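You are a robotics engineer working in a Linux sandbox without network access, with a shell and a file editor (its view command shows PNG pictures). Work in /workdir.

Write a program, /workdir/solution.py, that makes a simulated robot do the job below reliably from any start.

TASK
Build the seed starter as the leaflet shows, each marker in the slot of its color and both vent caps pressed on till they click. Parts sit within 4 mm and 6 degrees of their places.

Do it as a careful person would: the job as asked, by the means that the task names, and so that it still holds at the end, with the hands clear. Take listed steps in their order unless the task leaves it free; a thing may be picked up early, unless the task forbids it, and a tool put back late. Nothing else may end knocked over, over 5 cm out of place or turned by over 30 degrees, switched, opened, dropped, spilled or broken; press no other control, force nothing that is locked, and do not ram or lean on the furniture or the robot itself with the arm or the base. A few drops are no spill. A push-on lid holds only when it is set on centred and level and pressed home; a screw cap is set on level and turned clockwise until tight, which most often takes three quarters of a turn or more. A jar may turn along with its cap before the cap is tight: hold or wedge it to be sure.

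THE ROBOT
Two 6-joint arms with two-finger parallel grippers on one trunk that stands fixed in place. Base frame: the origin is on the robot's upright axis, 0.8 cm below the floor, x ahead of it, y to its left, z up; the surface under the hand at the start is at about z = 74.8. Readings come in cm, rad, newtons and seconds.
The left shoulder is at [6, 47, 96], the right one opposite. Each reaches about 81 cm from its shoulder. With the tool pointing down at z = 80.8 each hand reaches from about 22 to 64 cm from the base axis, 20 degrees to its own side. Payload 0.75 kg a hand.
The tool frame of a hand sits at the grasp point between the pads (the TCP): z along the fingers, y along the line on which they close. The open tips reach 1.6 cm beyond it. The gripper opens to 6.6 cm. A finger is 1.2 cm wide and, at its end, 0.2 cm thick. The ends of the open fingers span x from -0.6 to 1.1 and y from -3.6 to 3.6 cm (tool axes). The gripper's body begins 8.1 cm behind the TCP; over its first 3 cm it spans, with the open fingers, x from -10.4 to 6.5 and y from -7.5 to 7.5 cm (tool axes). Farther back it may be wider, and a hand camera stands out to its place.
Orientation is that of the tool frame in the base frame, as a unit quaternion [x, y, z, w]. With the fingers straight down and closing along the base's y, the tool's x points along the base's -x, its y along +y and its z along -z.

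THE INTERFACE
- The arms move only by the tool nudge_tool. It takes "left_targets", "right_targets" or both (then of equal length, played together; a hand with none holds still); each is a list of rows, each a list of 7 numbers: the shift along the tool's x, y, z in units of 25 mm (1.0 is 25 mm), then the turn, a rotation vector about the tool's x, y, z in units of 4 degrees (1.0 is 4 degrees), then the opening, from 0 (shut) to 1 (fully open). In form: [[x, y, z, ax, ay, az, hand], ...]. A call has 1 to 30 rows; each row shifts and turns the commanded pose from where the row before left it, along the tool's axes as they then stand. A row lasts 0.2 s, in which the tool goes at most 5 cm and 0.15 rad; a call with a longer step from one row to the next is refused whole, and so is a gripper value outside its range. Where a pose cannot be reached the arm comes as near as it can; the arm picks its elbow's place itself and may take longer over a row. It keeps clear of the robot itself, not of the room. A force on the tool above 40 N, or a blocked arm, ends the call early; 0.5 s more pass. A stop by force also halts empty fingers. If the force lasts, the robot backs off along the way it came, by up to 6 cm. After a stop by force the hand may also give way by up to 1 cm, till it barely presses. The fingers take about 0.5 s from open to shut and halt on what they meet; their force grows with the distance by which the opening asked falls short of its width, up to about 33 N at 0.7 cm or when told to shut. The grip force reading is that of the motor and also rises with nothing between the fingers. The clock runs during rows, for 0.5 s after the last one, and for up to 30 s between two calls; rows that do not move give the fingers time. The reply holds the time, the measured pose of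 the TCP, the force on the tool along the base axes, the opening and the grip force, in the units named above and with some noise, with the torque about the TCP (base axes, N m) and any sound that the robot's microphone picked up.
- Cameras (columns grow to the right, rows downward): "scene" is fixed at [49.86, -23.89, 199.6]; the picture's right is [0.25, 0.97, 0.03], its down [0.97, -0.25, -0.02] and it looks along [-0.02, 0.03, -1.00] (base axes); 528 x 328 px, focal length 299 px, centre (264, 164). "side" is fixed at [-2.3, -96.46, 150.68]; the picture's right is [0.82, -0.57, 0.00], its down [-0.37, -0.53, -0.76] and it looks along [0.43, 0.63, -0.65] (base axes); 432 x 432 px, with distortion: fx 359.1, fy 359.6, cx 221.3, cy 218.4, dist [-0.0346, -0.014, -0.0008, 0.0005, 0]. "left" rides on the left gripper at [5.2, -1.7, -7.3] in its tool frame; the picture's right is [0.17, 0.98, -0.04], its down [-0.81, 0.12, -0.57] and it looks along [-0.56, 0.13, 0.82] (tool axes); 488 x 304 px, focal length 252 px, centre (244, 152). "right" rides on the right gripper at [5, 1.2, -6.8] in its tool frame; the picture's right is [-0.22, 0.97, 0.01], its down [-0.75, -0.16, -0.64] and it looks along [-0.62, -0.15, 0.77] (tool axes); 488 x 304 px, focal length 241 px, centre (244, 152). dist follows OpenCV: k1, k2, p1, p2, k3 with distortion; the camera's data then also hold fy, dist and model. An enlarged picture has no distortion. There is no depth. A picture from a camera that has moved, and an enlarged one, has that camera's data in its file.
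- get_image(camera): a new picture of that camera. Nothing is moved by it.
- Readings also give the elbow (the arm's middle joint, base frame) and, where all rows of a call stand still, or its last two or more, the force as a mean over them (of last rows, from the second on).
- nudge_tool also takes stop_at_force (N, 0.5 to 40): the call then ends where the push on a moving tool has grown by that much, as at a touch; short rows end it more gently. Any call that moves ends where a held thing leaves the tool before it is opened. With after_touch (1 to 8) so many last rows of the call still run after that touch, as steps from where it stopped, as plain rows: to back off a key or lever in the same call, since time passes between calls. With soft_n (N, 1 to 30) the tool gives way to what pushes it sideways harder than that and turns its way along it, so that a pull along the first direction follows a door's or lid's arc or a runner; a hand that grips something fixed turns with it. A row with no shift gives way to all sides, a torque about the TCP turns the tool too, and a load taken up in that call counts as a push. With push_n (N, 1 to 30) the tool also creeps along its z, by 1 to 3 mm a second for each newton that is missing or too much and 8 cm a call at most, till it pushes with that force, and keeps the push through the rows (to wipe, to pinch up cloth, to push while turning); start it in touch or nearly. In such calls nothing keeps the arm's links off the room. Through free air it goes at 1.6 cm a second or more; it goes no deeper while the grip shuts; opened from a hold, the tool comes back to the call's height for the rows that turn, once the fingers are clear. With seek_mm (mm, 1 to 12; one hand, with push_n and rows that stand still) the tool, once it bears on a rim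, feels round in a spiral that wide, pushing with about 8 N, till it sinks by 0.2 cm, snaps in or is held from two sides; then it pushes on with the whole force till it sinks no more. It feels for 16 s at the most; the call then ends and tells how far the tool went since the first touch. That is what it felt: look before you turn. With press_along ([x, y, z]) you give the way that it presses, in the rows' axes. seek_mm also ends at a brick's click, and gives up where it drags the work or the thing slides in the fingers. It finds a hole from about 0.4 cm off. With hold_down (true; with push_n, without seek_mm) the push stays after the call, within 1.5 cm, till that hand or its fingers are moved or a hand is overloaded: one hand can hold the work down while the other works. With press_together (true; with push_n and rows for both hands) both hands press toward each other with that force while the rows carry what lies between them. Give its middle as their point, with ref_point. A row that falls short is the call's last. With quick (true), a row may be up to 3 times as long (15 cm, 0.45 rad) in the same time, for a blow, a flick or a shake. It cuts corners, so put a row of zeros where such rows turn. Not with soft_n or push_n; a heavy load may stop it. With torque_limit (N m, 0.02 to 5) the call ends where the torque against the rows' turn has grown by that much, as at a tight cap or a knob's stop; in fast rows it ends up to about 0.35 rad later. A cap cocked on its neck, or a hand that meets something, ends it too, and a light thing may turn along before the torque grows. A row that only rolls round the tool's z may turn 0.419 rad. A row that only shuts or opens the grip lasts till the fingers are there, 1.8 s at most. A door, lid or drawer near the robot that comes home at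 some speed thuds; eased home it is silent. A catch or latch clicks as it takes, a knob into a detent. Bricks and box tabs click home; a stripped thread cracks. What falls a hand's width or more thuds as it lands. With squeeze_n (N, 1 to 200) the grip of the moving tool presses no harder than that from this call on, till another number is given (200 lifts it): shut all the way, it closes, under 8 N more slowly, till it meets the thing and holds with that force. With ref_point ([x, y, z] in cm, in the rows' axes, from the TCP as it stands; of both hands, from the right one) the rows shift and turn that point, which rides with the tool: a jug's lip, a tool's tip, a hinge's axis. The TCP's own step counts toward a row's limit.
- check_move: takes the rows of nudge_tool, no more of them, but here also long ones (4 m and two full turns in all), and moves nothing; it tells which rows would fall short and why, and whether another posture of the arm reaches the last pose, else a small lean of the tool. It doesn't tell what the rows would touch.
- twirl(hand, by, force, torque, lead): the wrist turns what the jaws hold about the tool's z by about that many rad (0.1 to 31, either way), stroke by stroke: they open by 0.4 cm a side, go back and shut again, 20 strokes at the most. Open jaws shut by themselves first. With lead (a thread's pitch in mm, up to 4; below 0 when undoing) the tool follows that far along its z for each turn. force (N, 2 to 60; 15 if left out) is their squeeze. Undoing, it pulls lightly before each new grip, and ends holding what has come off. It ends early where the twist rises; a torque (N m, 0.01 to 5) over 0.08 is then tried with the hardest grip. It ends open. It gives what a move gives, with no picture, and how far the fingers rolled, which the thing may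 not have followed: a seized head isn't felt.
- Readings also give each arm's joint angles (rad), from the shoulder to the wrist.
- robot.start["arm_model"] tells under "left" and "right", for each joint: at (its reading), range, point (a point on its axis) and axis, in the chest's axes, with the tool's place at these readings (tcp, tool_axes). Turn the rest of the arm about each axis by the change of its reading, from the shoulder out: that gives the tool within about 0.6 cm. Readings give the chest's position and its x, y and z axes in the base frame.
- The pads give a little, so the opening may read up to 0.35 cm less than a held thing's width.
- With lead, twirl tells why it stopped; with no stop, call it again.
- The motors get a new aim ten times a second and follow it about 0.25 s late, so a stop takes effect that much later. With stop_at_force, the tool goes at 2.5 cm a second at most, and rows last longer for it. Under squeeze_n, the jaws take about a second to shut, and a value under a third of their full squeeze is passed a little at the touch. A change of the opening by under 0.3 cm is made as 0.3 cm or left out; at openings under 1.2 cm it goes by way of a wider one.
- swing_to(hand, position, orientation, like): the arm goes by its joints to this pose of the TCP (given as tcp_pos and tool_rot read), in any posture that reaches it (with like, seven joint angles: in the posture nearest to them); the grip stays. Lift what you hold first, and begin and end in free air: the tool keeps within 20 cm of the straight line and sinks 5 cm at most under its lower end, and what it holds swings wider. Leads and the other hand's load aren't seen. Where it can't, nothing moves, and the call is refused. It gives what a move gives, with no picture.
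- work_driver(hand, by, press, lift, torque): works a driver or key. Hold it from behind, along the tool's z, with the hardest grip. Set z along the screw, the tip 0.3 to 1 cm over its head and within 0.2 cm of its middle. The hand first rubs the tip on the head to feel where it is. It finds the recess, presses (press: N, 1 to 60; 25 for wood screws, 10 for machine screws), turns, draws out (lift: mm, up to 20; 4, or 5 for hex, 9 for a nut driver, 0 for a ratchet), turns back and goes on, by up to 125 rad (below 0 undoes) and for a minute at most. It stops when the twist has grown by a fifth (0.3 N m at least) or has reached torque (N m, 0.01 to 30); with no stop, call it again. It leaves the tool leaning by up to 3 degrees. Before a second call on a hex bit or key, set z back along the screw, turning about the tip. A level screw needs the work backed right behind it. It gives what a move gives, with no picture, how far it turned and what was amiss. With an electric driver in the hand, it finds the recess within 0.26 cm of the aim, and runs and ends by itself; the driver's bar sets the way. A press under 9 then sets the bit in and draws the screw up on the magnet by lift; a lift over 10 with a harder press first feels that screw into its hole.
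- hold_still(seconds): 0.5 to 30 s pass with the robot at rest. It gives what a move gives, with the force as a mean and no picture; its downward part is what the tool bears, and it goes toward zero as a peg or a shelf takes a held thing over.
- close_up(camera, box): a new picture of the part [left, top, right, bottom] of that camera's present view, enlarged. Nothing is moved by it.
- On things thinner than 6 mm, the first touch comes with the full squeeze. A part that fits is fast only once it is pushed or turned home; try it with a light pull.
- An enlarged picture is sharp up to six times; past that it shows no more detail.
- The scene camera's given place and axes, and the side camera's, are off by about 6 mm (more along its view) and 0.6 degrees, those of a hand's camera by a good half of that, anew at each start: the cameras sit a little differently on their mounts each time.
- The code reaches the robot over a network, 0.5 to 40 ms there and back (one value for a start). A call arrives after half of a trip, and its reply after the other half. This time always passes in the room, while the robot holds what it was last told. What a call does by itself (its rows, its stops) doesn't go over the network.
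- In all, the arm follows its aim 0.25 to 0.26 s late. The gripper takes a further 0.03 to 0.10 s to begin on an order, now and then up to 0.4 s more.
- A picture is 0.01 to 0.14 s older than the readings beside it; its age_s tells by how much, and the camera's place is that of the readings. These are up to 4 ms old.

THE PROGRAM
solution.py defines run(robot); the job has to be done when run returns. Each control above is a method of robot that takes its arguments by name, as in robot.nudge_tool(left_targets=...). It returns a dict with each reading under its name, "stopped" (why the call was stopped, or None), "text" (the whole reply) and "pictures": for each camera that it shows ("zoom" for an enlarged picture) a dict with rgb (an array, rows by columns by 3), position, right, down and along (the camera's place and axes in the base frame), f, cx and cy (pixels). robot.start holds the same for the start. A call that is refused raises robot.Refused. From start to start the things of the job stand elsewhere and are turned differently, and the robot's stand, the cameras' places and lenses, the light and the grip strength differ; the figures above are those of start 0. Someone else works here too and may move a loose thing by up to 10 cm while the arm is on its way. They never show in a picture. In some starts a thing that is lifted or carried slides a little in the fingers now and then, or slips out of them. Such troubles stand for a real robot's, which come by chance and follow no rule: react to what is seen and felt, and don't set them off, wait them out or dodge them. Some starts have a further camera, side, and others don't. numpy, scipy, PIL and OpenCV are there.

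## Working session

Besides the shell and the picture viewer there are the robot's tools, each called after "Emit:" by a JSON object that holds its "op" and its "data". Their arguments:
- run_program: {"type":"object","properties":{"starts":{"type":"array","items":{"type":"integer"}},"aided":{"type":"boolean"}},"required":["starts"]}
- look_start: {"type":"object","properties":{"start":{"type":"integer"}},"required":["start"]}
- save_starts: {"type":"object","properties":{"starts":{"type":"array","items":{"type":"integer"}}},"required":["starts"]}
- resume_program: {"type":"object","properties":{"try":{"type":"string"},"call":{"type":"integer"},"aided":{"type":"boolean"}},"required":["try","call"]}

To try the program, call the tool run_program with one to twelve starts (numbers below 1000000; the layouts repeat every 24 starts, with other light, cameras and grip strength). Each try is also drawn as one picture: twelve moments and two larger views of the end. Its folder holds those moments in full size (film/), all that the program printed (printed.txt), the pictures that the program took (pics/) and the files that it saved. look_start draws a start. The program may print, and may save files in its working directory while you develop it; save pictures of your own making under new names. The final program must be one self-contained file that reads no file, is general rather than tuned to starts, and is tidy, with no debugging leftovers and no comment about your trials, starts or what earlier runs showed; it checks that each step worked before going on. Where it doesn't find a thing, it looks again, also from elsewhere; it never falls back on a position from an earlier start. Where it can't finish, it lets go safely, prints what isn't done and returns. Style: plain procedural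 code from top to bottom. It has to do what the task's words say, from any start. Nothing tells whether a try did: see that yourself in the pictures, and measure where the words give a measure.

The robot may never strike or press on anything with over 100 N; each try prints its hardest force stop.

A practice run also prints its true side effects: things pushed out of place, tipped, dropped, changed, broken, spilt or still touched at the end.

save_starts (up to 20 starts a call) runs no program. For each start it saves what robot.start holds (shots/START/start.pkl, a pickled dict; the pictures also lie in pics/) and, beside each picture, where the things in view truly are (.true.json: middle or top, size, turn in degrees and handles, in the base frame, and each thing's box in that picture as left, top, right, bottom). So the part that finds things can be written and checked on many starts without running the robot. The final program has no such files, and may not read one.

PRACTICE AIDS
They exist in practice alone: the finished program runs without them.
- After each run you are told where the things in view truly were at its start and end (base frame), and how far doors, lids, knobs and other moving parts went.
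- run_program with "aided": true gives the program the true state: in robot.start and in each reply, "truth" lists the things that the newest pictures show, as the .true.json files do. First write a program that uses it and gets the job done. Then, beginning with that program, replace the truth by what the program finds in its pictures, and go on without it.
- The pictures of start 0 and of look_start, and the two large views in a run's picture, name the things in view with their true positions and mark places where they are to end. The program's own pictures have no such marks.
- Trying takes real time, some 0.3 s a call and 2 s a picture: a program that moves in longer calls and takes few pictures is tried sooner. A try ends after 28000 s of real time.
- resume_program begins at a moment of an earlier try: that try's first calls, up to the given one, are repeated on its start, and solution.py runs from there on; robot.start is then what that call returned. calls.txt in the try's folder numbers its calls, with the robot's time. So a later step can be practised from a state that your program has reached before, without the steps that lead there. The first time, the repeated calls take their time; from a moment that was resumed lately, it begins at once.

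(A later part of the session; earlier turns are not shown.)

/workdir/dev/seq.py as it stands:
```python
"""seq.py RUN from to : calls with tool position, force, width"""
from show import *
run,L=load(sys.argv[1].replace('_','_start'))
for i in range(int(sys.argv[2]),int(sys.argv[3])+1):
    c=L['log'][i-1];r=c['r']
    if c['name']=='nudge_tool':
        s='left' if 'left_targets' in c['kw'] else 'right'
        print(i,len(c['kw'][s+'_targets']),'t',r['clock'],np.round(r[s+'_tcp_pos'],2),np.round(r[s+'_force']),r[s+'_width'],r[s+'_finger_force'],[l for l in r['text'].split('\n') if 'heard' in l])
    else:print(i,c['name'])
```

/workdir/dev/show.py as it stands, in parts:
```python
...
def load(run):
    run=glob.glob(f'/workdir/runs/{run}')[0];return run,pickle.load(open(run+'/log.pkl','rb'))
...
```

```bash
cd /workdir && grep -n "" runs/049_start112/trace.txt | sed -n 1,400p | cut -c1-170 | awk 'NR>150' | head -150; ls runs/049_start112 runs/049_start112/film
```

```text
151:212     fit#125 confirm 1.00 28 [0.02 0.18 0.11] [0.2 0.4 0.]
152:212     fit#126 spot_host 0.92 66 [0.04 0.05 0.1] [0.4 0.1 0.]
153:212    confirm 1.00 [0.01 0.13 0.03] 0.01
154:212  place ok
155:212 PICK leg right [31. -18.] lean 0.13 w 1.36 to 0
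156:214     fit#128 spot 0.64 18 [-0.09 -0.06 0.02] [-0. 0.1 0.]
157:216     fit#129 spot 1.00 37 [-0.11 -0.08 0.04] [-0.1 0.1 -0.]
158:218  picked width 1.22
159:220     fit#130 load 0.76 25 [-0.01 -0.03 -0.02] [-0.7 0.2 -0.]
160:223     fit#132 load 0.98 91 [-0. -0.02 0.] [-0.3 -0.3 -0.]
161:223     fit#134 spot_host 0.82 121 [-0.24 0.08 0.] [-0. 0.3 0.1]
162:223     fit#135 seat_from_hand 0.52 56 [0.02 0.12 -0.02] [-0. 0. 0.]
163:228    pecks 2 bite [0.05 0.06 -0.07] [-8. -7. 8.]
164:229   TEXT the right : [0.05, 0.17, -0.56] | stop 3 (right hand): it sank; the commanded pose is now the measured one
165:229    felt [0.19 0.24 0.81 0.01 -0.02 -0.] [-3. -3. 9.]
166:230   TEXT the right : [-0.1, -0.21, -0.91] | stop 3 (right hand): it sank; the commanded pose is now the measured one
167:230    felt [0.06 0.04 -0.12 0.02 -0.02 0.01] [-4. -3. 10.]
168:234     fit#136 confirm 0.89 24 [-0.18 -0.19 0.21] [-0.7 1.6 -0.1]
169:234     fit#137 spot_host 0.88 160 [0. -0.03 -0.] [0.3 0.3 -0.1]
170:234    confirm 0.89 [-0.11 -0.02 0.08] 0.00
171:234  place ok
172:244     fit#139 recheck 0.96 504 [-0. -0. -0.] [0. -0. 0.]
173:244     fit#140 recheck 0.90 220 [0. 0. -0.] [0. 0. -0.]
174:244     fit#141 recheck 0.96 278 [0.08 -0.08 -0.] [0. 0. -0.3]
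175:244     fit#142 recheck 0.64 45 [0.01 -0. -0.] [-0. 0. -0.]
176:244     fit#143 recheck 0.76 51 [-0.01 -0.01 0.] [-0. 0. 0.]
177:244     fit#144 recheck 0.72 50 [0.01 0. -0.] [-0. 0. 0.]
178:244     fit#145 recheck 0.67 47 [-0. -0.01 -0.] [-0. 0. -0.]
179:244     fit#146 recheck 0.65 45 [-0. -0.01 -0.] [-0. -0. -0.]
180:244     fit#147 recheck 0.69 46 [-0.01 -0. -0.] [-0. 0. 0.]
181:244     fit#148 recheck 0.66 19 [-0.06 0.01 -0.] [0. 0. -0.]
182:244     fit#149 recheck 0.82 23 [0.02 0.03 -0.] [-0. 0. 0.]
183:244 SURVEY 22
184:246     fit#150 spot_host 0.90 131 [0.06 0.01 0.07] [0.3 0.2 -0.2]
185:246 PICK deck left [57. 24.] lean 0.50 w 4.87 to 0
186:248     fit#151 spot 0.90 213 [-0.1 -0.21 -0.06] [-0.1 0.3 -0.1]
187:250     fit#152 spot 0.91 191 [0.01 -0.02 0.02] [-0. 0. 0.1]
188:253  picked width 4.78
189:255     fit#153 load 0.90 164 [0.02 0.01 -0.04] [0.1 -0.1 0.]
190:257     fit#155 load 0.91 168 [0.01 0.01 -0.01] [-0.1 0.1 0.]
191:258     fit#157 recheck 0.99 140 [0.02 -0.02 -0.] [0. 0. -0.]
192:265    pecks 4 bite [-0.07 0.02 -0.55] [-8. 12. 1.]
193:266    down [0.09 0.19 -0.07] [-1. 3. 3.]
194:267     fit#158 load 0.88 167 [-0. -0.01 0.01] [-0.1 -0.1 -0.]
195:267    seated [0.08 0.2 -0.03 0. 0. 0.]
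196:271     fit#160 confirm 0.82 182 [-0.07 -0.24 -0.15] [-0.5 0. -0.1]
197:271    confirm 0.82 [0.07 -0. -0.09] 0.00
198:271  place ok
199:281     fit#161 recheck 0.91 222 [-0. 0. -0.] [0. 0. 0.]
200:281     fit#162 recheck 0.69 383 [0.06 0.12 0.] [0. 0. -0.1]
201:281     fit#163 recheck 0.64 45 [-0. -0. -0.] [-0. 0. -0.]
202:281     fit#164 recheck 0.75 50 [-0. 0. 0.] [-0. 0. -0.]
203:281     fit#165 recheck 0.72 50 [-0. -0. -0.] [-0. 0. -0.]
204:281     fit#166 recheck 0.67 47 [0. -0. -0.] [-0. 0. -0.]
205:281     fit#167 recheck 0.67 46 [-0. 0. 0.] [-0. -0. -0.]
206:281     fit#168 recheck 0.71 48 [-0. -0. -0.] [-0. 0. 0.]
207:281     fit#169 recheck 0.66 19 [0.01 -0. 0.] [0. 0. -0.]
208:281     fit#170 recheck 0.82 23 [-0. -0.01 -0.] [-0. 0. 0.]
209:281 SURVEY 22
210:281 PICK pot left [40. 36.] lean 0.50 w 4.77 to 5
211:284     fit#171 spot 0.88 85 [-0.08 -0.2 -0.01] [-0.3 -0.1 0.]
212:286     fit#172 spot 0.94 108 [-0.02 0. -0.] [-0.1 0.1 0.]
213:288  picked width 4.70
214:290     fit#173 load 0.95 104 [-0.01 0.05 -0.02] [0.1 0.2 0.]
215:291   TEXT stop 12 (left hand): the held thing left the tool; the commanded pose is now the measured one
216:291  place FAILED
217:304     fit#175 recheck 0.92 225 [-0. 0. -0.] [0. 0. -0.]
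218:304     fit#176 recheck 0.68 380 [-0. 0. -0.] [0. 0. 0.]
219:304     fit#177 recheck 0.76 51 [0. -0.01 -0.] [-0. 0. 0.]
220:304     fit#178 recheck 0.54 37 [-0.02 -0.04 -0.] [-0. 0. 0.]
221:304     fit#179 recheck 0.69 48 [0. -0. -0.] [-0. 0. -0.]
222:304     fit#180 recheck 0.67 46 [0. -0. -0.] [-0. -0. -0.]
223:304     fit#181 recheck 0.72 49 [0. -0. -0.] [-0. 0. 0.]
224:304     fit#182 recheck 0.66 19 [-0.01 0. -0.] [0. 0. -0.]
225:304     fit#183 recheck 0.79 22 [0. 0. 0.] [-0. 0. 0.]
226:304 SURVEY 22 pot(41,31) pot z6.1 t0.04
227:306 EXAMINE pot 0.93 88 [41.26 30.46 82.31] 0.03
228:306 PICK pot left [41. 30.] lean 0.25 w 4.77 to 3
229:308     fit#196 spot 0.90 95 [0.03 -0.11 -0.04] [-0.6 -0.1 0.]
230:310     fit#197 spot 0.92 118 [0.03 0.01 -0.01] [-0.1 0.1 0.]
231:313  picked width 4.70
232:315     fit#198 load 0.93 113 [-0.03 0.08 0.03] [0.7 0.5 -0.]
233:318     fit#200 load 0.92 175 [0.01 0.03 0.04] [0.1 0.1 -0.1]
234:318     fit#202 spot_host 0.75 183 [-0.09 -0. 0.] [-0. 0.1 0.1]
235:318     fit#203 seat_from_hand 0.93 100 [-0.01 -0. -0.01] [-0. 0. 0.]
236:323    pecks 2 bite [-0.2 -0.02 -0.27] [-3. 3. 1.]
237:324    down [0.05 -0.03 0.8] [0. -1. 2.]
238:325     fit#204 load 0.79 85 [0.04 0.04 0.04] [0.1 -0.3 -0.]
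239:325    seated [0.09 -0.01 0.85 -0. -0.01 0.]
240:329     fit#206 confirm 0.90 95 [0.11 0.2 -0.02] [1.9 -0.5 -0.3]
241:329     fit#207 spot_host 0.77 243 [0.05 -0.03 0.04] [-0.1 -0. -0.1]
242:329    confirm 0.90 [0.14 0.15 -0.06] 0.03
243:329  place ok
244:329 PICK pot left [40. 29.] lean 0.50 w 4.77 to 5
245:331     fit#208 spot 0.86 81 [-0.07 0.1 -0.08] [0.3 0.3 0.]
246:333     fit#209 spot 0.87 102 [-0.08 0.06 0.04] [0.2 0.2 -0.]
247:335  picked width 4.70
248:337     fit#210 load 0.92 97 [-0.03 0.04 -0.] [0.2 0.2 0.]
249:340     fit#212 load 0.94 171 [-0.03 0.05 0.02] [0.1 0. 0.]
250:340     fit#214 spot_host 0.81 168 [-0.06 -0.03 -0.03] [0.1 -0. 0.1]
251:340     fit#215 seat_from_hand 0.91 78 [0. 0.01 -0.01] [-0. 0. -0.]
252:346    pecks 3 bite [0.19 -0.29 -0.03] [-0. -0. 3.]
253:347   TEXT the left : [0.07, -0.16, -0.19]
254:348    felt [0.28 -0.66 0.07 -0.03 -0.01 0.01] [-2. 3. 1.]
255:349     fit#216 load 0.78 77 [-0. 0.02 0.03] [-0. -0.1 -0.]
256:349    seated [0.3 -0.61 0.09 -0.03 -0.01 0.01]
257:353     fit#218 confirm 0.80 78 [0.25 -0.43 0.03] [0.5 -0.3 -0.5]
258:353     fit#219 spot_host 0.89 164 [0.23 0.36 0.01] [-0. 0. 0.2]
259:353    confirm 0.80 [0.03 -0.02 -0.02] 0.01
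260:353  place ok
261:353 PICK pot left [38. 23.] lean 0.38 w 4.77 to 4
262:355     fit#220 spot 0.97 115 [0.02 -0.02 0.05] [-0. -0. 0.]
263:357     fit#221 spot 0.99 142 [-0.03 0. -0.01] [-0. 0.1 0.]
264:359  picked width 4.70
265:361     fit#222 load 0.95 130 [-0.1 0.08 0.01] [0.7 0.5 -0.1]
266:365     fit#224 load 0.63 185 [0.29 -0.3 -0.11] [-2.7 -3. -0.]
267:365     fit#226 spot_host 0.94 213 [0.35 0.52 0.04] [-0.1 -0.1 0.5]
268:365     fit#227 seat_from_hand 0.98 56 [0.04 -0.03 0.01] [0. 0. 0.]
269:368     fit#228 load 0.75 205 [0.01 -0.05 -0.12] [-0.8 -0.3 0.]
270:368     fit#230 spot_host 0.89 187 [-0.03 -0.01 -0.02] [0.1 -0.8 0.2]
271:368     fit#231 seat_from_hand 0.75 38 [-0.01 -0.05 0.02] [0. -0. 0.]
272:374    pecks 3 bite [-0.05 0.22 0.18] [-6. 8. 5.]
273:375   TEXT the left : [-0.74, -0.1, -0.66] | stop 3 (left hand): it sank; the commanded pose is now the measured one
274:375    felt [0.48 0.2 3.78 0.04 0.03 -0.02] [-1. -2. 9.]
275:376   TEXT the left : [-0.45, 0.08, -0.54] | stop 3 (left hand): it sank; the commanded pose is now the measured one
276:376    felt [0.87 0.15 3.3 0.05 0.03 -0.02] [-2. 2. 9.]
277:377   TEXT the left : [-0.37, -0.14, -0.82] | stop 3 (left hand): it sank; the commanded pose is now the measured one
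278:377    felt [1.22 0.23 2.49 0.06 0.04 -0.03] [-4. 5. 8.]
279:378     fit#233 SLID 0.70 78 [-2.46 2.1 1.18] [25.9 30.4 0.]
280:378    seated [-1.15 2.28 3.89 0.52 0.56 -0.02]
281:381     fit#234 load 0.97 119 [0.17 -0.09 0.02] [-0.7 -1.4 -0.]
282:384     fit#236 load 0.90 175 [0.02 0. -0.03] [0.1 -0. 0.1]
283:384     fit#238 spot_host 0.90 163 [0.2 0.42 0.01] [-0.2 -0.1 0.5]
284:384     fit#239 seat_from_hand 0.77 78 [0.02 -0. -0.01] [-0. -0. 0.]
285:392    pecks 5 bite [0.23 0.04 -0.1] [-2. 1. 4.]
286:393   TEXT left hand out of reach, approached as far as the arm can: row 3 (row 3: joint 2 at its end (1 is at the shoulder); short by 0.0 cm and 0.0 rad) | the left 
287:394    felt [0.19 0.25 0.81 -0.01 -0.06 -0.01] [-9. 11. -1.]
288:395     fit#240 load 0.67 73 [-0.06 0.07 -0.] [0.6 0.6 0.1]
289:395    seated [0.13 0.34 0.83 0.01 -0.05 -0.01]
290:399     fit#242 confirm 0.20 21 [-0.19 0.4 0.32] [-0.9 -0.3 -0.1]
291:399     fit#243 spot_host 0.25 90 [0.4 -1.09 -0.04] [-0.3 0.3 -0.2]
292:401     fit#244 confirm 0.07 5 [0.28 0.39 0.27] [-1.9 1.6 0.2]
293:401     fit#245 spot_host 0.17 54 [-0.44 -1.71 -0.01] [0.1 0.1 -0.]
294:401  place FAILED
295:411     fit#246 recheck 0.91 223 [0.01 0. -0.] [0. 0. -0.]
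296:411     fit#247 recheck 0.22 136 [-0.06 -0.09 -0.] [0. -0. -0.7]
297:411     fit#248 recheck 0.22 135 [-0.06 -0.09 -0.] [0. -0. -0.7]
298:411     fit#249 recheck 0.22 134 [-0.06 -0.09 -0.] [0. -0. -0.7]
299:411     fit#250 recheck 0.87 58 [0. 0. 0.] [-0. 0. -0.]
300:411     fit#251 recheck 0.67 46 [0.01 -0.01 -0.] [-0. 0. -0.]
runs/049_start112:
calls.txt
film
film.png
log.pkl
pics
printed.txt
solution.py
trace.txt

runs/049_start112/film:
00_0s.png
01_36s.png
02_65s.png
03_102s.png
04_142s.png
05_190s.png
06_254s.png
07_317s.png
08_403s.png
09_551s.png
10_680s.png
11_812s.png
```

```bash
cd /workdir && sed -n 300,330p runs/049_start112/trace.txt | cut -c1-200; python3 dev/seq.py 049_112 366 405 2>&1 | cut -c1-200; python3 dev/show.py 049_112 222 224 228 233 234 240 242 244
```

```text
411     fit#251 recheck 0.67 46 [0.01 -0.01 -0.] [-0. 0. -0.]
411     fit#252 recheck 0.71 48 [0.02 0.01 0.] [-0. 0. 0.]
411     fit#253 recheck 0.59 17 [-0.03 -0.03 -0.] [0. 0. 0.]
411     fit#254 recheck 0.68 19 [-0.01 -0.04 -0.] [-0. 0. 0.]
411 SURVEY 21
420     fit#255 recheck 0.90 221 [-0. 0. -0.] [0. 0. 0.]
420     fit#256 recheck 0.22 137 [-0.06 -0.09 -0.] [0. -0. -0.7]
420     fit#257 recheck 0.22 136 [-0.06 -0.09 -0.] [0. -0. -0.7]
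420     fit#258 recheck 0.22 136 [-0.06 -0.09 -0.] [0. -0. -0.7]
420     fit#259 recheck 0.87 58 [0. 0. 0.] [-0. 0. -0.]
420     fit#260 recheck 0.67 46 [-0. -0. -0.] [-0. 0. -0.]
420     fit#261 recheck 0.72 49 [-0. -0. -0.] [-0. 0. 0.]
420     fit#262 recheck 0.66 19 [0.02 0.01 0.] [0. 0. -0.]
420     fit#263 recheck 0.64 18 [-0. 0. -0.] [-0. 0. 0.]
420 SURVEY 21
429     fit#264 recheck 0.91 222 [-0. 0. -0.] [0. 0. -0.]
429     fit#265 recheck 0.22 131 [-0.06 -0.09 -0.] [0. -0. -0.7]
429     fit#266 recheck 0.21 130 [-0.06 -0.09 -0.] [0. -0. -0.7]
429     fit#267 recheck 0.21 130 [-0.06 -0.09 -0.] [0. -0. -0.7]
429     fit#268 recheck 0.87 58 [-0. -0. 0.] [-0. 0. -0.]
429     fit#269 recheck 0.67 46 [0. -0. -0.] [-0. 0. -0.]
429     fit#270 recheck 0.72 49 [0. -0. -0.] [-0. 0. 0.]
429     fit#271 recheck 0.66 19 [-0. 0. 0.] [0. 0. -0.]
429     fit#272 recheck 0.64 18 [-0. -0. -0.] [-0. 0. 0.]
429 SURVEY 21
438     fit#273 recheck 0.91 223 [0. 0. -0.] [0. 0. 0.]
438     fit#274 recheck 0.21 130 [-0.06 -0.09 -0.] [0. -0. -0.7]
438     fit#275 recheck 0.22 131 [-0.06 -0.09 -0.] [0. -0. -0.7]
438     fit#276 recheck 0.22 131 [-0.06 -0.09 -0.] [0. -0. -0.7]
438     fit#277 recheck 0.87 58 [-0. -0. 0.] [-0. 0. -0.]
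438     fit#278 recheck 0.67 46 [-0. -0. -0.] [-0. 0. -0.]
366 5 t 626.5 [39.75 -6.41 85.68] [-6. 12. -0.] 4.7 17.3 []
367 get_image
368 close_up
369 10 t 629.3 [42.55 -4.75 85.53] [-6. 12. -0.] 4.7 17.2 []
370 3 t 630.4 [42.3  -5.2  85.85] [  8. -13.  -2.] 4.7 18.0 []
371 7 t 632.3 [42.33 -4.98 84.7 ] [-6. 11.  0.] 4.7 17.8 []
372 7 t 634.2 [42.19 -5.14 84.21] [-6. 11.  0.] 4.7 17.4 []
373 7 t 636.2 [42.35 -4.99 84.45] [-8. 10.  1.] 4.7 17.5 []
374 4 t 637.5 [42.53 -5.23 84.21] [-6.  8.  5.] 4.7 17.7 []
375 3 t 645.7 [41.86 -5.4  83.52] [-2.  4.  3.] 4.7 17.6 []
376 3 t 652.4 [41.43 -5.46 83.04] [-3.  1.  3.] 4.7 17.8 []
377 3 t 656.9 [41.1  -5.67 82.21] [-4.  4.  2.] 4.7 18.0 []
378 get_image
379 2 t 657.9 [41.09 -5.67 82.21] [-4.  5.  3.] 4.7 17.7 []
380 6 t 659.6 [40.96 -5.56 84.17] [ 1. -3. -5.] 4.7 18.0 []
381 get_image
382 28 t 665.9 [34.82 -4.92 86.4 ] [-0. -2.  1.] 4.7 18.1 []
383 get_image
384 close_up
385 13 t 669.3 [42.72 -5.08 86.09] [-9. 12. -0.] 4.7 18.2 []
386 4 t 670.6 [42.6  -4.88 84.39] [ 3. -6. -0.] 4.7 18.2 []
387 7 t 672.6 [43.14 -5.81 85.99] [-1.  1.  1.] 4.7 17.9 []
388 7 t 674.5 [43.18 -5.69 85.04] [-4.  6.  2.] 4.7 18.4 []
389 7 t 676.5 [43.28 -5.89 84.93] [ 0.  0. -1.] 4.7 17.6 []
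390 7 t 678.4 [43.2  -5.62 85.08] [-4.  6.  1.] 4.7 18.4 []
391 7 t 680.3 [43.17 -5.79 84.99] [-4.  6.  2.] 4.7 17.6 []
392 4 t 681.6 [43.44 -5.88 84.33] [-2.  1.  4.] 4.7 18.5 []
393 3 t 701.8 [43.55 -5.54 80.83] [  9. -14.   8.] 4.7 17.3 []
394 swing_to
395 get_image
396 2 t 703.5 [43.44 -5.58 80.87] [ 4. -6.  2.] 4.67 17.3 []
397 4 t 709.6 [43.36 -5.48 80.97] [-6.  6. -1.] 4.67 0.1 []
398 7 t 711.5 [42.91 -3.94 84.47] [ 11. -15.  -5.] 4.7 0.0 []
399 get_image
400 6 t 713.5 [39.22 -3.68 84.89] [ 10. -12.  -6.] 4.7 0.1 []
401 get_image
402 19 t 718.1 [  5.76  21.74 101.83] [ 1. -5. -2.] 4.7 0.0 []
403 close_up
404 close_up
405 close_up
```

View /workdir/pics/a.png

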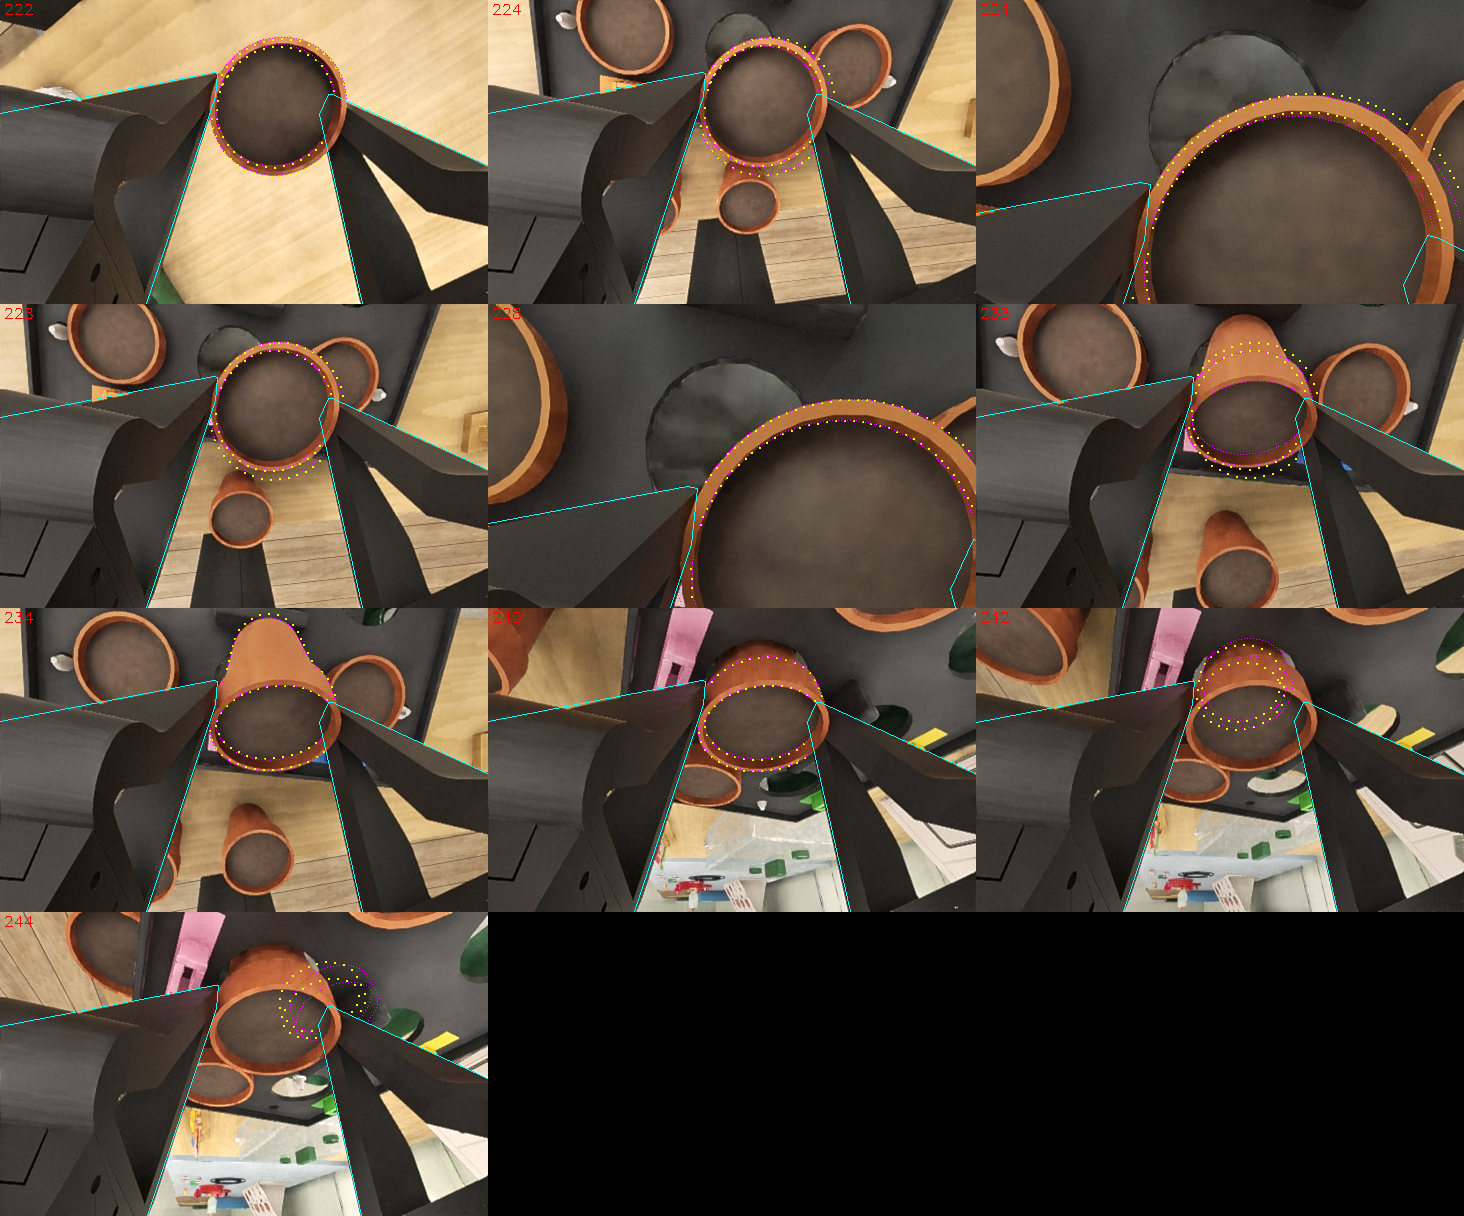

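```bash
cd /workdir && cat src/a_motion.py; cat dev/seq.py; sed -n 390,404p runs/049_start112/calls.txt | cut -c1-400
```

```text
"""Builds the seed starter: legs, deck, pots, markers, dome and vent caps go onto the reservoir in that order.

Lengths are in cm, angles in rad; a pose is a 4 x 4 matrix in the base frame unless said otherwise.
"""
import itertools
import re

import cv2
import numpy as np
from scipy.ndimage import gaussian_filter
from scipy.optimize import least_squares, linear_sum_assignment
from scipy.spatial.transform import Rotation

# ---------------------------------------------------------------- poses

UP = np.array([0.0, 0.0, 1.0])


def unit(v):
    v = np.asarray(v, float)
    return v / (np.linalg.norm(v, axis=-1, keepdims=True) + 1e-12)


def size(v):
    return np.linalg.norm(v, axis=-1)


def wrap(angle, period=2 * np.pi):
    return (angle + period / 2) % period - period / 2


def pose(shift=(0, 0, 0), turn=(0, 0, 0)):
    T = np.eye(4)
    T[:3, :3] = cv2.Rodrigues(np.array(turn, float))[0]
    T[:3, 3] = shift
    return T


def swivel(angle, axis=2):
    """Poses turned about one axis, as many as there are angles."""
    T = np.tile(np.eye(4), np.shape(angle) + (1, 1))
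    i, j = (axis + 1) % 3, (axis + 2) % 3
    T[..., i, i] = T[..., j, j] = np.cos(angle)
    T[..., j, i], T[..., i, j] = np.sin(angle), -np.sin(angle)
    return T


def flat(x, y, z, yaw=0.0):
    x, y, z, yaw = np.broadcast_arrays(x, y, z, yaw)
    T = swivel(yaw)
    T[..., :3, 3] = np.stack([x, y, z], -1)
    return T


def inv(T):
    return np.linalg.inv(T)


def carry(T, points):
    return np.asarray(points, float) @ T[:3, :3].T + T[:3, 3]


def carry_all(poses, points):
    return points @ np.swapaxes(poses[..., :3, :3], -1, -2) + poses[..., None, :3, 3]


def turn_of(T):
    return Rotation.from_matrix(T[..., :3, :3]).as_rotvec()


def twist(T):
    return np.concatenate([T[..., :3, 3], turn_of(T)], -1)


def yaw_of(T):
    return np.arctan2(T[1, 0] - T[0, 1], T[0, 0] + T[1, 1])


def tilt_of(T):
    return np.arccos(np.clip(T[..., 2, 2], -1, 1))


def apart(a, b):
    """How far two poses differ, in cm at the edge of a large part."""
    return size(twist(inv(a) @ b) * [1, 1, 1, 12, 12, 12])


def raised(T, height):
    return flat(0, 0, height) @ T


def hand_pose(point, yaw, lean=0.0):
    """Tool pose with level jaws; the fingers point down and, by lean, toward the heading yaw."""
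    return flat(*point, yaw) @ swivel(np.pi - lean, 1)


# ---------------------------------------------------------------- arms

# Angles of an arm: heading, slope of the upper arm, bend of the elbow, roll, pitch and spin of the hand.
LOWEST = np.array([-2.6, -1.2, 0.3, -2.3, 0.17, -2.85])
HIGHEST = np.array([2.6, 1.412, 2.7, 2.3, 2.1, 2.85])
# How far an arm may be from its readings: joint offsets, sag, shift of the shoulder, shift and turn of the tool.
ARM_DOUBT = np.array([0.03] * 5 + [0.1] + [0.02] * 4 + [0.3] * 3 + [0.15] * 3 + [0.01] * 3)
FULL_OPENING = 6.6


def make_arm(robot, side):
    model = robot.start["arm_model"][side]
    shoulder, elbow, wrist = np.array(model["point"])[[1, 3, 5]]
    arm = {"robot": robot, "side": side, "shoulder": shoulder + robot.start["chest position"],
           "links": size([elbow - shoulder, wrist - elbow, model["tcp"] - wrist]),
           "errors": np.zeros(len(ARM_DOUBT)), "play": np.array([5, 14, 8, 2, 2, 5]) / 1000,
           "opening": FULL_OPENING, "load": None, "hold": None, "gauge": 0.0, "parked": False, "direction": 0,
           "sounds": [], "failures": []}
    take_readings(arm, robot.start)
    arm["aim"] = arm["q"]
    return arm


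def forward(arm, q):
    upper, fore, hand = (pose(length * UP) for length in arm["links"])
    q = np.moveaxis(q, -1, 0)
    return (pose(arm["shoulder"]) @ swivel(q[0]) @ swivel(q[1], 1) @ upper @ swivel(q[2], 1) @ fore
            @ swivel(q[3]) @ swivel(q[4], 1) @ hand @ swivel(q[5]))


def inverse(arm, T, least_bend=0.0):
    """Angles for tool poses, elbow up. Out of reach, the arm points toward the pose with the least bend."""
    upper, fore, hand = arm["links"]
    x, y, z = np.moveaxis(T[..., :3, 3] - hand * T[..., :3, 2] - arm["shoulder"], -1, 0)
    heading = np.arctan2(y, x)
    bend = np.arccos(np.clip((x * x + y * y + z * z - upper ** 2 - fore ** 2) / (2 * upper * fore), -1, np.cos(least_bend)))
    slope = np.arctan2(np.hypot(x, y), z) - np.arctan2(fore * np.sin(bend), upper + fore * np.cos(bend))
    M = swivel(-slope - bend, 1) @ swivel(-heading) @ T
    return np.stack([heading, slope, bend, np.arctan2(M[..., 1, 2], M[..., 0, 2]), tilt_of(M),
                     np.arctan2(M[..., 2, 1], -M[..., 2, 0])], -1)


def burden(q):
    """The pull of gravity on each joint, 1 at its worst."""
    _, slope, bend, roll, pitch, _ = np.moveaxis(q, -1, 0)
    out, rise = np.sin(slope + bend), np.cos(slope + bend)
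    return np.stack([0 * out, 0.6 * np.sin(slope) + 0.4 * out, out, -out * np.sin(roll) * np.sin(pitch),
                     out * np.cos(roll) * np.cos(pitch) + rise * np.sin(pitch), 0 * out], -1)


def joint_errors(q, errors):
    return errors[:6] + burden(q) * np.r_[0, errors[6:10], 0]


def tool_at(arm, q=None, errors=None):
    """Where the tool truly is when the motors read q."""
    q, errors = arm["q"] if q is None else q, arm["errors"] if errors is None else errors
    return pose(errors[10:13]) @ forward(arm, q + joint_errors(q, errors)) @ pose(errors[13:16], errors[16:19])


def angles_for(arm, T, least_bend=0.0):
    errors = arm["errors"]
    q = inverse(arm, pose(-errors[10:13]) @ T @ inv(pose(errors[13:16], errors[16:19])), least_bend)
    return q - joint_errors(q - joint_errors(q, errors), errors)


def lead(arm, q, direction):
    """How far the motors' aim has to run ahead of joints that are to move in the given directions."""
    load = burden(q)
    return load * [0, -0.026, -0.006, 0, 0, 0] + direction * arm["play"] * np.where(np.arange(6) == 1, load / 0.85, 1)


def take_readings(arm, reply):
    side = arm["side"]
    arm["q"] = inverse(arm, pose(reply[side + "_tcp_pos"], Rotation.from_quat(reply[side + "_tool_rot"]).as_rotvec()))
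    arm["width"], arm["joints"] = reply[side + "_width"], reply[side + "_joint angles"]
    arm["force"] = np.array(reply.get(side + "_mean force", reply[side + "_force"]))


def anchor(arm):
    """Give the motors their aim outright, where it is no longer known from the steps so far."""
    T = forward(arm, arm["aim"])
    try:
        take_readings(arm, arm["robot"].swing_to(hand=arm["side"], position=T[:3, 3].tolist(),
                                                 orientation=Rotation.from_matrix(T[:3, :3]).as_quat().tolist(), like=arm["joints"]))
    except arm["robot"].Refused:
        arm["aim"] = inverse(arm, raised(T, -1))


def send(arm, aims, **options):
    """Lead the motors' aim through these angles, one row each. Tells whether all rows ran."""
    rows, last = [], forward(arm, arm["aim"])
    for T in forward(arm, np.array(aims)):
        step = twist(inv(last) @ T)
        for left in range(int(max(size(step[:3]) / 4.9, size(step[3:]) / 0.145)) + 1, 0, -1):
            step = twist(inv(last) @ T) / left
            rows.append([*(step[:3] / 2.5).tolist(), *(np.degrees(step[3:]) / 4).tolist(), float(arm["opening"] / FULL_OPENING)])
            last = last @ pose(step[:3], step[3:])
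    arm["parked"] = False
    for first in range(0, len(rows), 30):
        reply = arm["robot"].nudge_tool(**{arm["side"] + "_targets": rows[first:first + 30]}, **options)
        take_readings(arm, reply)
        arm["sounds"] += re.findall(r"\b(?:snap|click|pop)\b", "".join(re.findall("heard.*", reply["text"])))
        if reply["stopped"] or "out of reach" in reply["text"] or "push_n" in options:
            arm["aim"], arm["direction"] = arm["q"] + lead(arm, arm["q"], 0), 0
            if "now the measured one" not in reply["text"]:
                anchor(arm)
            return False
    arm["aim"] = aims[-1]
    return True


def follow(arm, path, touching=False, start=None):
    """Take the joints through a path of angles, allowing for their friction. A miss in free air corrects later aims."""
    at, aims = arm["q"] if start is None else start, []
    for q in path:
        moving = abs(q - at) > 0.0015
        arm["direction"], at = np.where(moving, np.sign(q - at), arm["direction"]), np.where(moving, q, at)
        aims.append(q + lead(arm, q, arm["direction"]))
    done = send(arm, aims + aims[-1:])
    if done and not touching:
        miss = arm["q"] - path[-1]
        arm["aim"] = arm["aim"] + 0.6 * miss / max(1, abs(miss).max() / 0.025)
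    return done


def line(start, goal, count=12):
    shares = np.linspace(0, 1, count)[:, None]
    poses = np.tile(start, (count, 1, 1))
    poses[:, :3, :3] = start[:3, :3] @ Rotation.from_rotvec(shares * turn_of(inv(start) @ goal)).as_matrix()
    poses[:, :3, 3] += shares * (goal[:3, 3] - start[:3, 3])
    return poses


def paced(arm, poses, stride):
    """Angles, row by row, that pass through the poses at up to stride cm a row with a gentle start and end."""
    angles = np.clip(angles_for(arm, poses, LOWEST[2]), LOWEST - 0.1, HIGHEST + 0.03)
    steps = twist(inv(poses[:-1]) @ poses[1:])
    run = np.r_[0, np.cumsum(np.maximum(size(steps[:, :3]), 30 * np.maximum(size(steps[:, 3:]), 0.6 * abs(np.diff(angles, axis=0)).max(1))))]
    speeds = [1.0]
    while sum(speeds) * stride / 3 < run[-1]:
        count = len(speeds) + 1
        speeds = [min(k + 1, count - k, 3) for k in range(count)]
    at = np.cumsum(speeds) / sum(speeds) * run[-1]
    return list(np.column_stack([np.interp(at, run, column) for column in angles.T]))


def glide(arm, *goals, stride=1.5, touching=False):
    """Move the tool in straight lines from goal to goal."""
    stops = [tool_at(arm), *goals]
    return follow(arm, [q for a, b in zip(stops, stops[1:]) for q in paced(arm, line(a, b), stride)], touching)


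def settle(arm, goal, tolerance=0.2):
    for _ in range(3):
        miss = twist(inv(goal) @ tool_at(arm))
        if (size(miss[:3]) < tolerance and size(miss[3:]) < tolerance / 8) or arm["force"][2] > 18:
            break
        glide(arm, goal)


def shift(arm, *steps, stride=0.4):
    """Move on by these steps without turning, which is the finest motion that the arm has."""
    tool, aims = tool_at(arm), []
    start = pose(-forward(arm, angles_for(arm, tool))[:3, 3]) @ forward(arm, arm["aim"])
    for step in steps:
        count = int(size(step) / stride) + 1
        for _ in range(count):
            tool = pose(step / count) @ tool
            aims.append(inverse(arm, pose(forward(arm, angles_for(arm, tool))[:3, 3]) @ start))
        aims.append(aims[-1])
    return send(arm, aims)


def jaw_width(arm):
    return arm["gauge"] if arm["load"] else arm["width"]


def set_grip(arm, opening, squeeze=200):
    arm["opening"] = min(opening, FULL_OPENING)
    send(arm, [arm["aim"]] * 4, squeeze_n=squeeze)


def measure_play(arm):
    """Rock all joints to and fro to learn how much motion their friction swallows."""
    middle, lags = arm["aim"], []
    for direction in (1, -1, 1):
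        send(arm, [middle + direction * 0.01 * k for k in (1, 2, 3, 4, 4)])
        lags.append(arm["aim"] - arm["q"])
    expected = lead(arm, middle, 1) - lead(arm, middle, -1)
    arm["play"][:3] *= np.clip(((lags[0] + lags[2]) / 2 - lags[1]) / expected, 0.5, 1.8)[:3]


"""seq.py RUN from to : calls with tool position, force, width"""
from show import *
run,L=load(sys.argv[1].replace('_','_start'))
for i in range(int(sys.argv[2]),int(sys.argv[3])+1):
    c=L['log'][i-1];r=c['r']
    if c['name']=='nudge_tool':
        s='left' if 'left_targets' in c['kw'] else 'right'
        print(i,len(c['kw'][s+'_targets']),'t',r['clock'],np.round(r[s+'_tcp_pos'],2),np.round(r[s+'_force']),r[s+'_width'],r[s+'_finger_force'],[l for l in r['text'].split('\n') if 'heard' in l])
    else:print(i,c['name'])
390 678.4 s nudge_tool
391 680.3 s nudge_tool
392 681.6 s nudge_tool
393 701.8 s nudge_tool
394 702.5 s swing_to
395 702.5 s get_image
396 703.5 s nudge_tool
397 709.6 s nudge_tool
398 711.5 s nudge_tool
399 711.6 s get_image
400 713.5 s nudge_tool
401 713.6 s get_image
402 718.1 s nudge_tool
403 718.2 s close_up
404 718.2 s close_up
```

```bash
cd /workdir && cat src/z_log.py; cat src/f_travel.py src/y_run.py
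```

```text
import pickle as _pickle, time as _time, traceback as _tb, sys as _sys
np.set_printoptions(precision=2, suppress=True, linewidth=200)
_G = {}
class _Logged:
    def __init__(s, robot):
        s.r = robot; s.start = dict(robot.start, **_G.get('start', {})); s.Refused = robot.Refused; s.log = []; s.notes = []; s.fits = []; s.lines = []; s.worlds = []
    def __getattr__(s, name):
        def f(**kw):
            t = _time.time()
            try: r = getattr(s.r, name)(**kw)
            except s.Refused as e:
                s.log.append(dict(name=name, kw=kw, refused=str(e))); _say('REFUSED', e); raise
            rec = {k: v for k, v in r.items() if k != 'pictures'}
            rec['pictures'] = {c: {a: b for a, b in p.items() if a != 'rgb'} for c, p in r.get('pictures', {}).items()}
            s.log.append(dict(name=name, kw=kw, r=rec, dt=_time.time() - t))
            for p in r.get('pictures', {}).values(): p['id'] = len(s.log)
            if name == 'nudge_tool':
                odd = [l for l in r['text'].split('\n') if not l.startswith(('clock', 'left_', 'right_', 'chest', 'left joints', 'right joints', 'stops so'))]
                if odd: _say('  TEXT', ' | '.join(odd).replace('tool went since the first touch', '').replace('stopped in row ', 'stop ').replace(' and bears again, or is held from two sides', '')[:200])
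            return r
        return f
def _say(*a):
    L = _G['L']; L.lines.append('%d %s' % (len(L.log), ' '.join(('%.2f' % x) if isinstance(x, (float, np.floating)) else ' '.join(str(x).split()).replace('[ ', '[').replace(' ]', ']') if isinstance(x, np.ndarray) else str(x) for x in a)))
def _wrap(name):
    def deco(g):
        if name in globals():
            f = globals()[name]
            globals()[name] = lambda *a, **k: g(f, *a, **k)
    return deco
@_wrap('make_picture')
def _(f, data): return dict(f(data), id=data.get('id'))
@_wrap('locate')
def _(f, pictures, shape, T, *a, **k):
    r = f(pictures, shape, T, *a, **k)
    if pictures[0].get('id'):
        who = _sys._getframe(2).f_code.co_name; L = _G['L']
        if _G.get('quiet'): return r
        L.fits.append(dict(who=who, at=len(L.log), pics=[dict(id=p['id'], place=p['place'], screens=list(p['screens'])) for p in pictures], shape=shape, T=T, a=a, k=k, r=r))
        d = twist(inv(T) @ r['pose'])
        if who not in ('inspect_load', '<genexpr>', 'gapes'): _say('    fit#%d' % (len(L.fits) - 1), who, r['share'], r['count'], d[:3], np.degrees(d[3:]).round(1))
    return r
for _n in ('locate_best', 'locate_marker'):
    @_wrap(_n)
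    def _(f, p, shape, T, *a, **k):
        _G['quiet'] = 1; r = f(p, shape, T, *a, **k); _G['quiet'] = 0; who = _sys._getframe(2).f_code.co_name.replace('<genexpr>', 'confirm'); L = _G['L']; d = twist(inv(T) @ r['pose'])
        L.fits.append(dict(who=who, at=len(L.log), pics=[dict(id=p['id'], place=p['place'], screens=list(p['screens']))], shape=shape, T=T, a=a, k=k, r=r))
        _say('    fit#%d' % (len(L.fits) - 1), who, r['share'], r['count'], d[:3], np.degrees(d[3:]).round(1)); return r
@_wrap('inspect_load')
def _(f, world, arm, *a, **kw):
    h = arm['hold']; n = len(_G['L'].fits); r = f(world, arm, *a, **kw); d = twist(inv(h) @ arm['hold']); F = _G['L'].fits
    k = min(range(n, len(F)), key=lambda k: abs(F[k]['r']['pose'] - tool_at(arm) @ arm['hold']).sum())
    _say('    fit#%d' % k, 'load' if k == n else 'SLID', F[k]['r']['share'], F[k]['r']['count'], d[:3], np.degrees(d[3:]).round(1)); return r
def _snap(world):
    w = {k: v for k, v in world.items() if k not in ('robot', 'scene', 'room', 'top', 'paints')}
    w['arms'] = [{k: v for k, v in a.items() if k not in ('robot', 'view')} for a in world['arms']]; w['eye'] = world['scene']['place']
    _G['L'].worlds.append((len(_G['L'].log), _pickle.dumps(w)))
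def _name(t): return t.get('colour', t['kind'])
@_wrap('survey')
def _(f, world, *a):
    old = {id(t): (t, pose_of(t)[:3, 3].copy()) for t in world['things']}
    f(world, *a); _snap(world)
    new = [_name(t) + '(%.0f,%.0f%s)' % (*pose_of(t)[:2, 3], ' lying' * int(tilt_of(pose_of(t)) > .5)) for t in world['things'] if not any(_name(o) == _name(t) and size(p - pose_of(t)[:3, 3]) < .7 for o, p in old.values())]
    _say('SURVEY', len(world['things']), *(new if old else []), *['%s z%.1f t%.2f' % (_name(t), t['pose'][2, 3] - world['table'], tilt_of(t['pose'])) for t in world['things'] if t.get('fallen')])
@_wrap('least_squares')
def _(f, *a, **k):
    r = f(*a, **k); _G['ls'] = r; return r
@_wrap('get_bearings')
def _(f, world):
    _G['world'] = world
    r = f(world); n = len(world['errors'])
    _say('CAL table', world['table'], 'scale %.4f' % world['scale'], 'prior', size(world['errors']), 'tool', world['errors'][13:16], world['errors'][32:35], 'res', size(_G['ls'].fun[n:].reshape(-1, 6)).round().astype(int))
    return r
@_wrap('pick')
def _(f, world, plan):
    t = plan['thing']; _snap(world)
    _say('PICK', _name(t), plan['arm']['side'], pose_of(t)[:2, 3].round(), 'lean', np.pi - tilt_of(plan['grip']), 'w', plan['width'], 'to', plan.get('number'))
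    r = f(world, plan); _say(' picked' if r else ' PICK FAILED', 'width', plan['arm']['width']); return r
@_wrap('look_around')
def _(f, world, kind):
    n = len(_G['L'].log); f(world, kind)
    if len(_G['L'].log) > n: _snap(world); _say('AROUND', kind, *['%s %s %.2f' % (_name(t), t['pose'][:3, 3].round(1), t.get('score', 0)) for t in loose(world, kind)])
_DROPS = {}
@_wrap('send')
def _(f, arm, aims, **k):
    t = arm['load']
    if t and _DROPS.get(t['kind']) and len(aims) > 11 and _sys._getframe(3).f_code.co_name == 'cross_over' and not t.get('was') and arm['width'] > .4:
        t['was'] = 1
        if _DROPS[t['kind']].pop(0):
            n = int(np.random.default_rng().integers(5, len(aims) - 4)); f(arm, aims[:n]); _say('DROP', t['kind'], (tool_at(arm) @ arm['hold'])[:3, 3].round())
            arm['opening'] = min(6.6, arm['gauge'] + 1); f(arm, aims[n:n + 3]); arm['opening'] = 0; f(arm, [arm['aim']] * 4); return False
    r = f(arm, aims, **k); _G['L'].log[-1].update(aim=aims[-1], q=arm['q']); return r
for _n in ('place', 'set_down', 'slide', 'press_home'):
    @_wrap(_n)
    def _(f, *a, _n=_n):
        r = f(*a); _say(' ' + _n, 'ok' if r else 'FAILED'); return r
_run = run
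def run(robot):
    L = _G['L'] = _Logged(robot); t0 = _time.time()
    try:
        _run(L)
        w = _G['world']; look_down(w, w['arms'][0], pose_of(all_of(w, 'reservoir')[0])[:3, 3] + 8 * UP)
    except Exception:
        _say(_tb.format_exc()[-900:]); print(_tb.format_exc()[-120:])
    finally:
        _say('END real %.0f cpu %.0f' % (_time.time() - t0, _time.process_time()))
        if 'world' in _G: _snap(_G['world'])
        st = dict(L.start); st['pictures'] = {c: dict(p) for c, p in st['pictures'].items()}
        _pickle.dump(dict(log=L.log, notes=L.notes, fits=L.fits, worlds=L.worlds, start=st), open('log.pkl', 'wb'))
        open('trace.txt', 'w').write('\n'.join(L.lines) + '\n')
# ---------------------------------------------------------------- getting about


def hand_points(world, arm):
    """The outer points of a hand and of what it holds, in the tool's frame."""
    points = [HAND_BODY, finger_points(jaw_width(arm)), finger_points(max(jaw_width(arm), arm["opening"]))]
    if arm["load"]:
        points += [carry(arm["hold"], lump * world["scale"] * [share, share, 1])
                   for lump in LUMPS[arm["load"]["kind"]] for share in (1, 0.75, 0.5, 0.25)]
    return np.vstack(points)


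def cross_over(world, arm, goal):
    """Rise, swing across above everything and come down at the goal, keeping a load low and over the table."""
    heights, points = height_maps(world)[2], hand_points(world, arm)
    arc = tool_at(arm, np.linspace(arm["q"], angles_for(arm, goal, LOWEST[2]), 50))
    inward = (arm["shoulder"] - arc[:, :3, 3]) * [1, 1, 0] * np.sin(np.linspace(0, np.pi, len(arc)))[:, None]
    ways = []
    for tuck in (0, 0.07, 0.15, 0.25, 0.35, -0.1, -0.25, -0.5):
        way = arc.copy()
        way[:, :3, 3] += tuck * inward
        spare = np.minimum(headroom(heights, way, points), trunk_room(way))
        floor = min((way[:, 2, 3] - spare).max() + 2, world["table"] + 36)
        way[:, 2, 3] = np.maximum(way[:, 2, 3], floor)
        exposed = 1 - map_value(world["top"], way[:, :3, 3]).mean() if arm["load"] else 0
        ways.append((floor + 15 * abs(tuck) + 30 * exposed + 40 * np.isinf(strain(arm, way)).mean(), way))
    way = min(ways, key=lambda option: option[0])[1]
    stride = 3 if arm["load"] else 4.2
    return follow(arm, paced(arm, line(arc[0], way[0]), stride) + paced(arm, way, stride) + paced(arm, line(way[-1], goal), 2.5))


def step_over(world, arm, goal):
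    """Go straight to a goal that is about above or below the tool, else across."""
    tool = tool_at(arm)
    near = size((goal - tool)[:2, 3]) + 8 * size(turn_of(inv(tool) @ goal)) < 2.2
    return glide(arm, goal, stride=1.2) if near else cross_over(world, arm, goal)


def park(world, arm):
    """Fold an arm between the shoulders, where it hides nothing from the scene camera."""
    sign = np.sign(arm["shoulder"][1])
    for _ in range(2):
        if not arm["parked"]:
            arm["parked"] = cross_over(world, arm, hand_pose(arm["shoulder"] * [1, 1, 0] + [0, -25 * sign, 102], -sign * np.pi / 2))


def travel(world, arm, goal):
    for other in world["arms"]:
        if other is not arm:
            park(world, other)
    return cross_over(world, arm, goal)


def run(robot):
    world = {"robot": robot, "arms": [make_arm(robot, side) for side in ("left", "right")],
             "scene": make_picture(robot.start["pictures"]["scene"]), "errors": np.zeros(2 * len(ARM_DOUBT) + len(SCENE_DOUBT)),
             "table": TABLE_GUESS, "room": np.full(MAP_CELLS, TABLE_GUESS + 15, np.float32), "corners": np.zeros((0, 3)),
             "scale": 1.0, "things": [], "racked": list(COLOURS), "vacant": [], "dropped": set(), "paints": {}}
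    try:
        if get_bearings(world):
            build(world)
    except robot.Refused as refusal:
        print("A call was refused:", refusal)
    for arm in world["arms"]:
        put_back(world, arm)
        park(world, arm)
    missing = [f"{len(open_seats(world, kind))} x {kind}" for kind in SEATS if open_seats(world, kind)]
    print("Not built in: " + ", ".join(missing) if missing else "The seed starter is built.")
```

```bash
cd /workdir && python3 - <<'E'
import sys; sys.path.insert(0,'dev')
from show import *
run,L=load('049_start112')
for i in range(392,403):
    c=L['log'][i-1]
    print(i,c['name'],{k:(np.round(v,2).tolist() if not isinstance(v,str) else v) for k,v in c['kw'].items()} if i<399 else '')
    print('    ',[l for l in c['r']['text'].split('\n') if not l.startswith(('right','chest','left_elbow','left_ft'))][:12] if i in(393,397,398) else '')
E
```

```text
392 nudge_tool {'left_targets': [[0.02, 0.0, 0.15, 0.0, 0.0, -0.0, 0.0], [0.02, 0.0, 0.15, -0.0, -0.0, 0.0, 0.0], [0.02, 0.0, 0.15, 0.0, 0.0, 0.0, 0.0], [0.0, 0.0, 0.0, 0.0, 0.0, 0.0, 0.0]]}
     
393 nudge_tool {'left_targets': [[-0.0, 0.0, 0.0, -0.0, -0.0, 0.0, 0.0], [0.0, 0.0, 0.0, -0.0, -0.0, 0.0, 0.0], [0.0, 0.0, 0.0, -0.0, -0.0, 0.0, 0.0]], 'push_n': 10, 'seek_mm': 3, 'press_along': [0.23, -0.05, 0.97]}
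     ['clock: 701.8', 'left_tcp_pos: [43.55, -5.54, 80.83]', 'left_tool_rot: [0.707, 0.69, -0.071, 0.137]', 'left_force: [8.6, -13.8, 7.8]', 'left_mean force: [-3.14, 1.89, 8.38]', 'left_width: 4.7', 'left_finger_force: 17.3', 'left_joint angles: [0.918, 1.079, 0.0, 0.66, 0.117, 1.114, -0.716]', 'left hand out of reach, approached as far as the arm can: row 3 (row 3: joint 2 at its end (1 is at the shoulder); short by 0.0 cm and 0.0 rad)', "left joints allow a turn about the tool's z of: [2.269, -3.665]", 'the left tool went since the first touch: [-0.03, 0.44, -0.34]']
394 swing_to {'hand': 'left', 'position': [43.85, -5.94, 82.67], 'orientation': [0.71, 0.69, -0.07, 0.15], 'like': [0.92, 1.08, 0.0, 0.66, 0.12, 1.11, -0.72]}
     
395 get_image {'camera': 'left'}
     
396 nudge_tool {'left_targets': [[-0.0, -0.03, -0.08, 0.06, 0.08, 0.05, 0.0], [0.0, 0.0, 0.0, 0.0, -0.0, 0.0, 0.0]]}
     
397 nudge_tool {'left_targets': [[-0.0, 0.0, 0.0, 0.0, -0.0, -0.0, 0.9], [0.0, 0.0, 0.0, 0.0, -0.0, -0.0, 0.9], [0.0, 0.0, 0.0, 0.0, -0.0, -0.0, 0.9], [0.0, 0.0, 0.0, 0.0, -0.0, -0.0, 0.9]], 'squeeze_n': 200}
     ['clock: 709.6', 'left_tcp_pos: [43.36, -5.48, 80.97]', 'left_tool_rot: [0.709, 0.689, -0.071, 0.133]', 'left_force: [-5.8, 6.1, -1.2]', 'left_mean force: [-4.66, 6.04, -1.49]', 'left_width: 4.67', 'left_finger_force: 0.1', 'left_joint angles: [0.918, 1.077, 0.0, 0.658, 0.119, 1.126, -0.716]', "left joints allow a turn about the tool's z of: [2.269, -3.665]"]
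398 nudge_tool {'left_targets': [[-0.14, 0.03, -0.49, -0.08, -0.14, 0.02, 0.9], [0.08, 0.08, -0.31, -0.0, 0.03, 0.01, 0.9], [-0.01, -0.0, -0.44, 0.0, 0.0, 0.0, 0.9], [-0.01, -0.0, -0.44, 0.0, 0.0, 0.0, 0.9], [-0.0, -0.0, -0.3, 0.0, 0.0, 0.0, 0.9], [-0.0, -0.0, -0.15, 0.0, 0.0, 0.0, 0.9], [0.0, 0.0, -0.0, 0.0, -0.0, 0.0, 0.9]]}
     ['clock: 711.5', 'left_tcp_pos: [42.91, -3.94, 84.47]', 'left_tool_rot: [0.709, 0.69, -0.07, 0.125]', 'left_force: [10.8, -14.6, -5.1]', 'left_width: 4.7', 'left_finger_force: 0.0', 'left_joint angles: [0.909, 0.962, 0.0, 0.764, 0.12, 1.152, -0.724]', "left joints allow a turn about the tool's z of: [2.269, -3.665]"]
399 get_image 
     
400 nudge_tool 
     
401 get_image 
     
402 nudge_tool 
     
```

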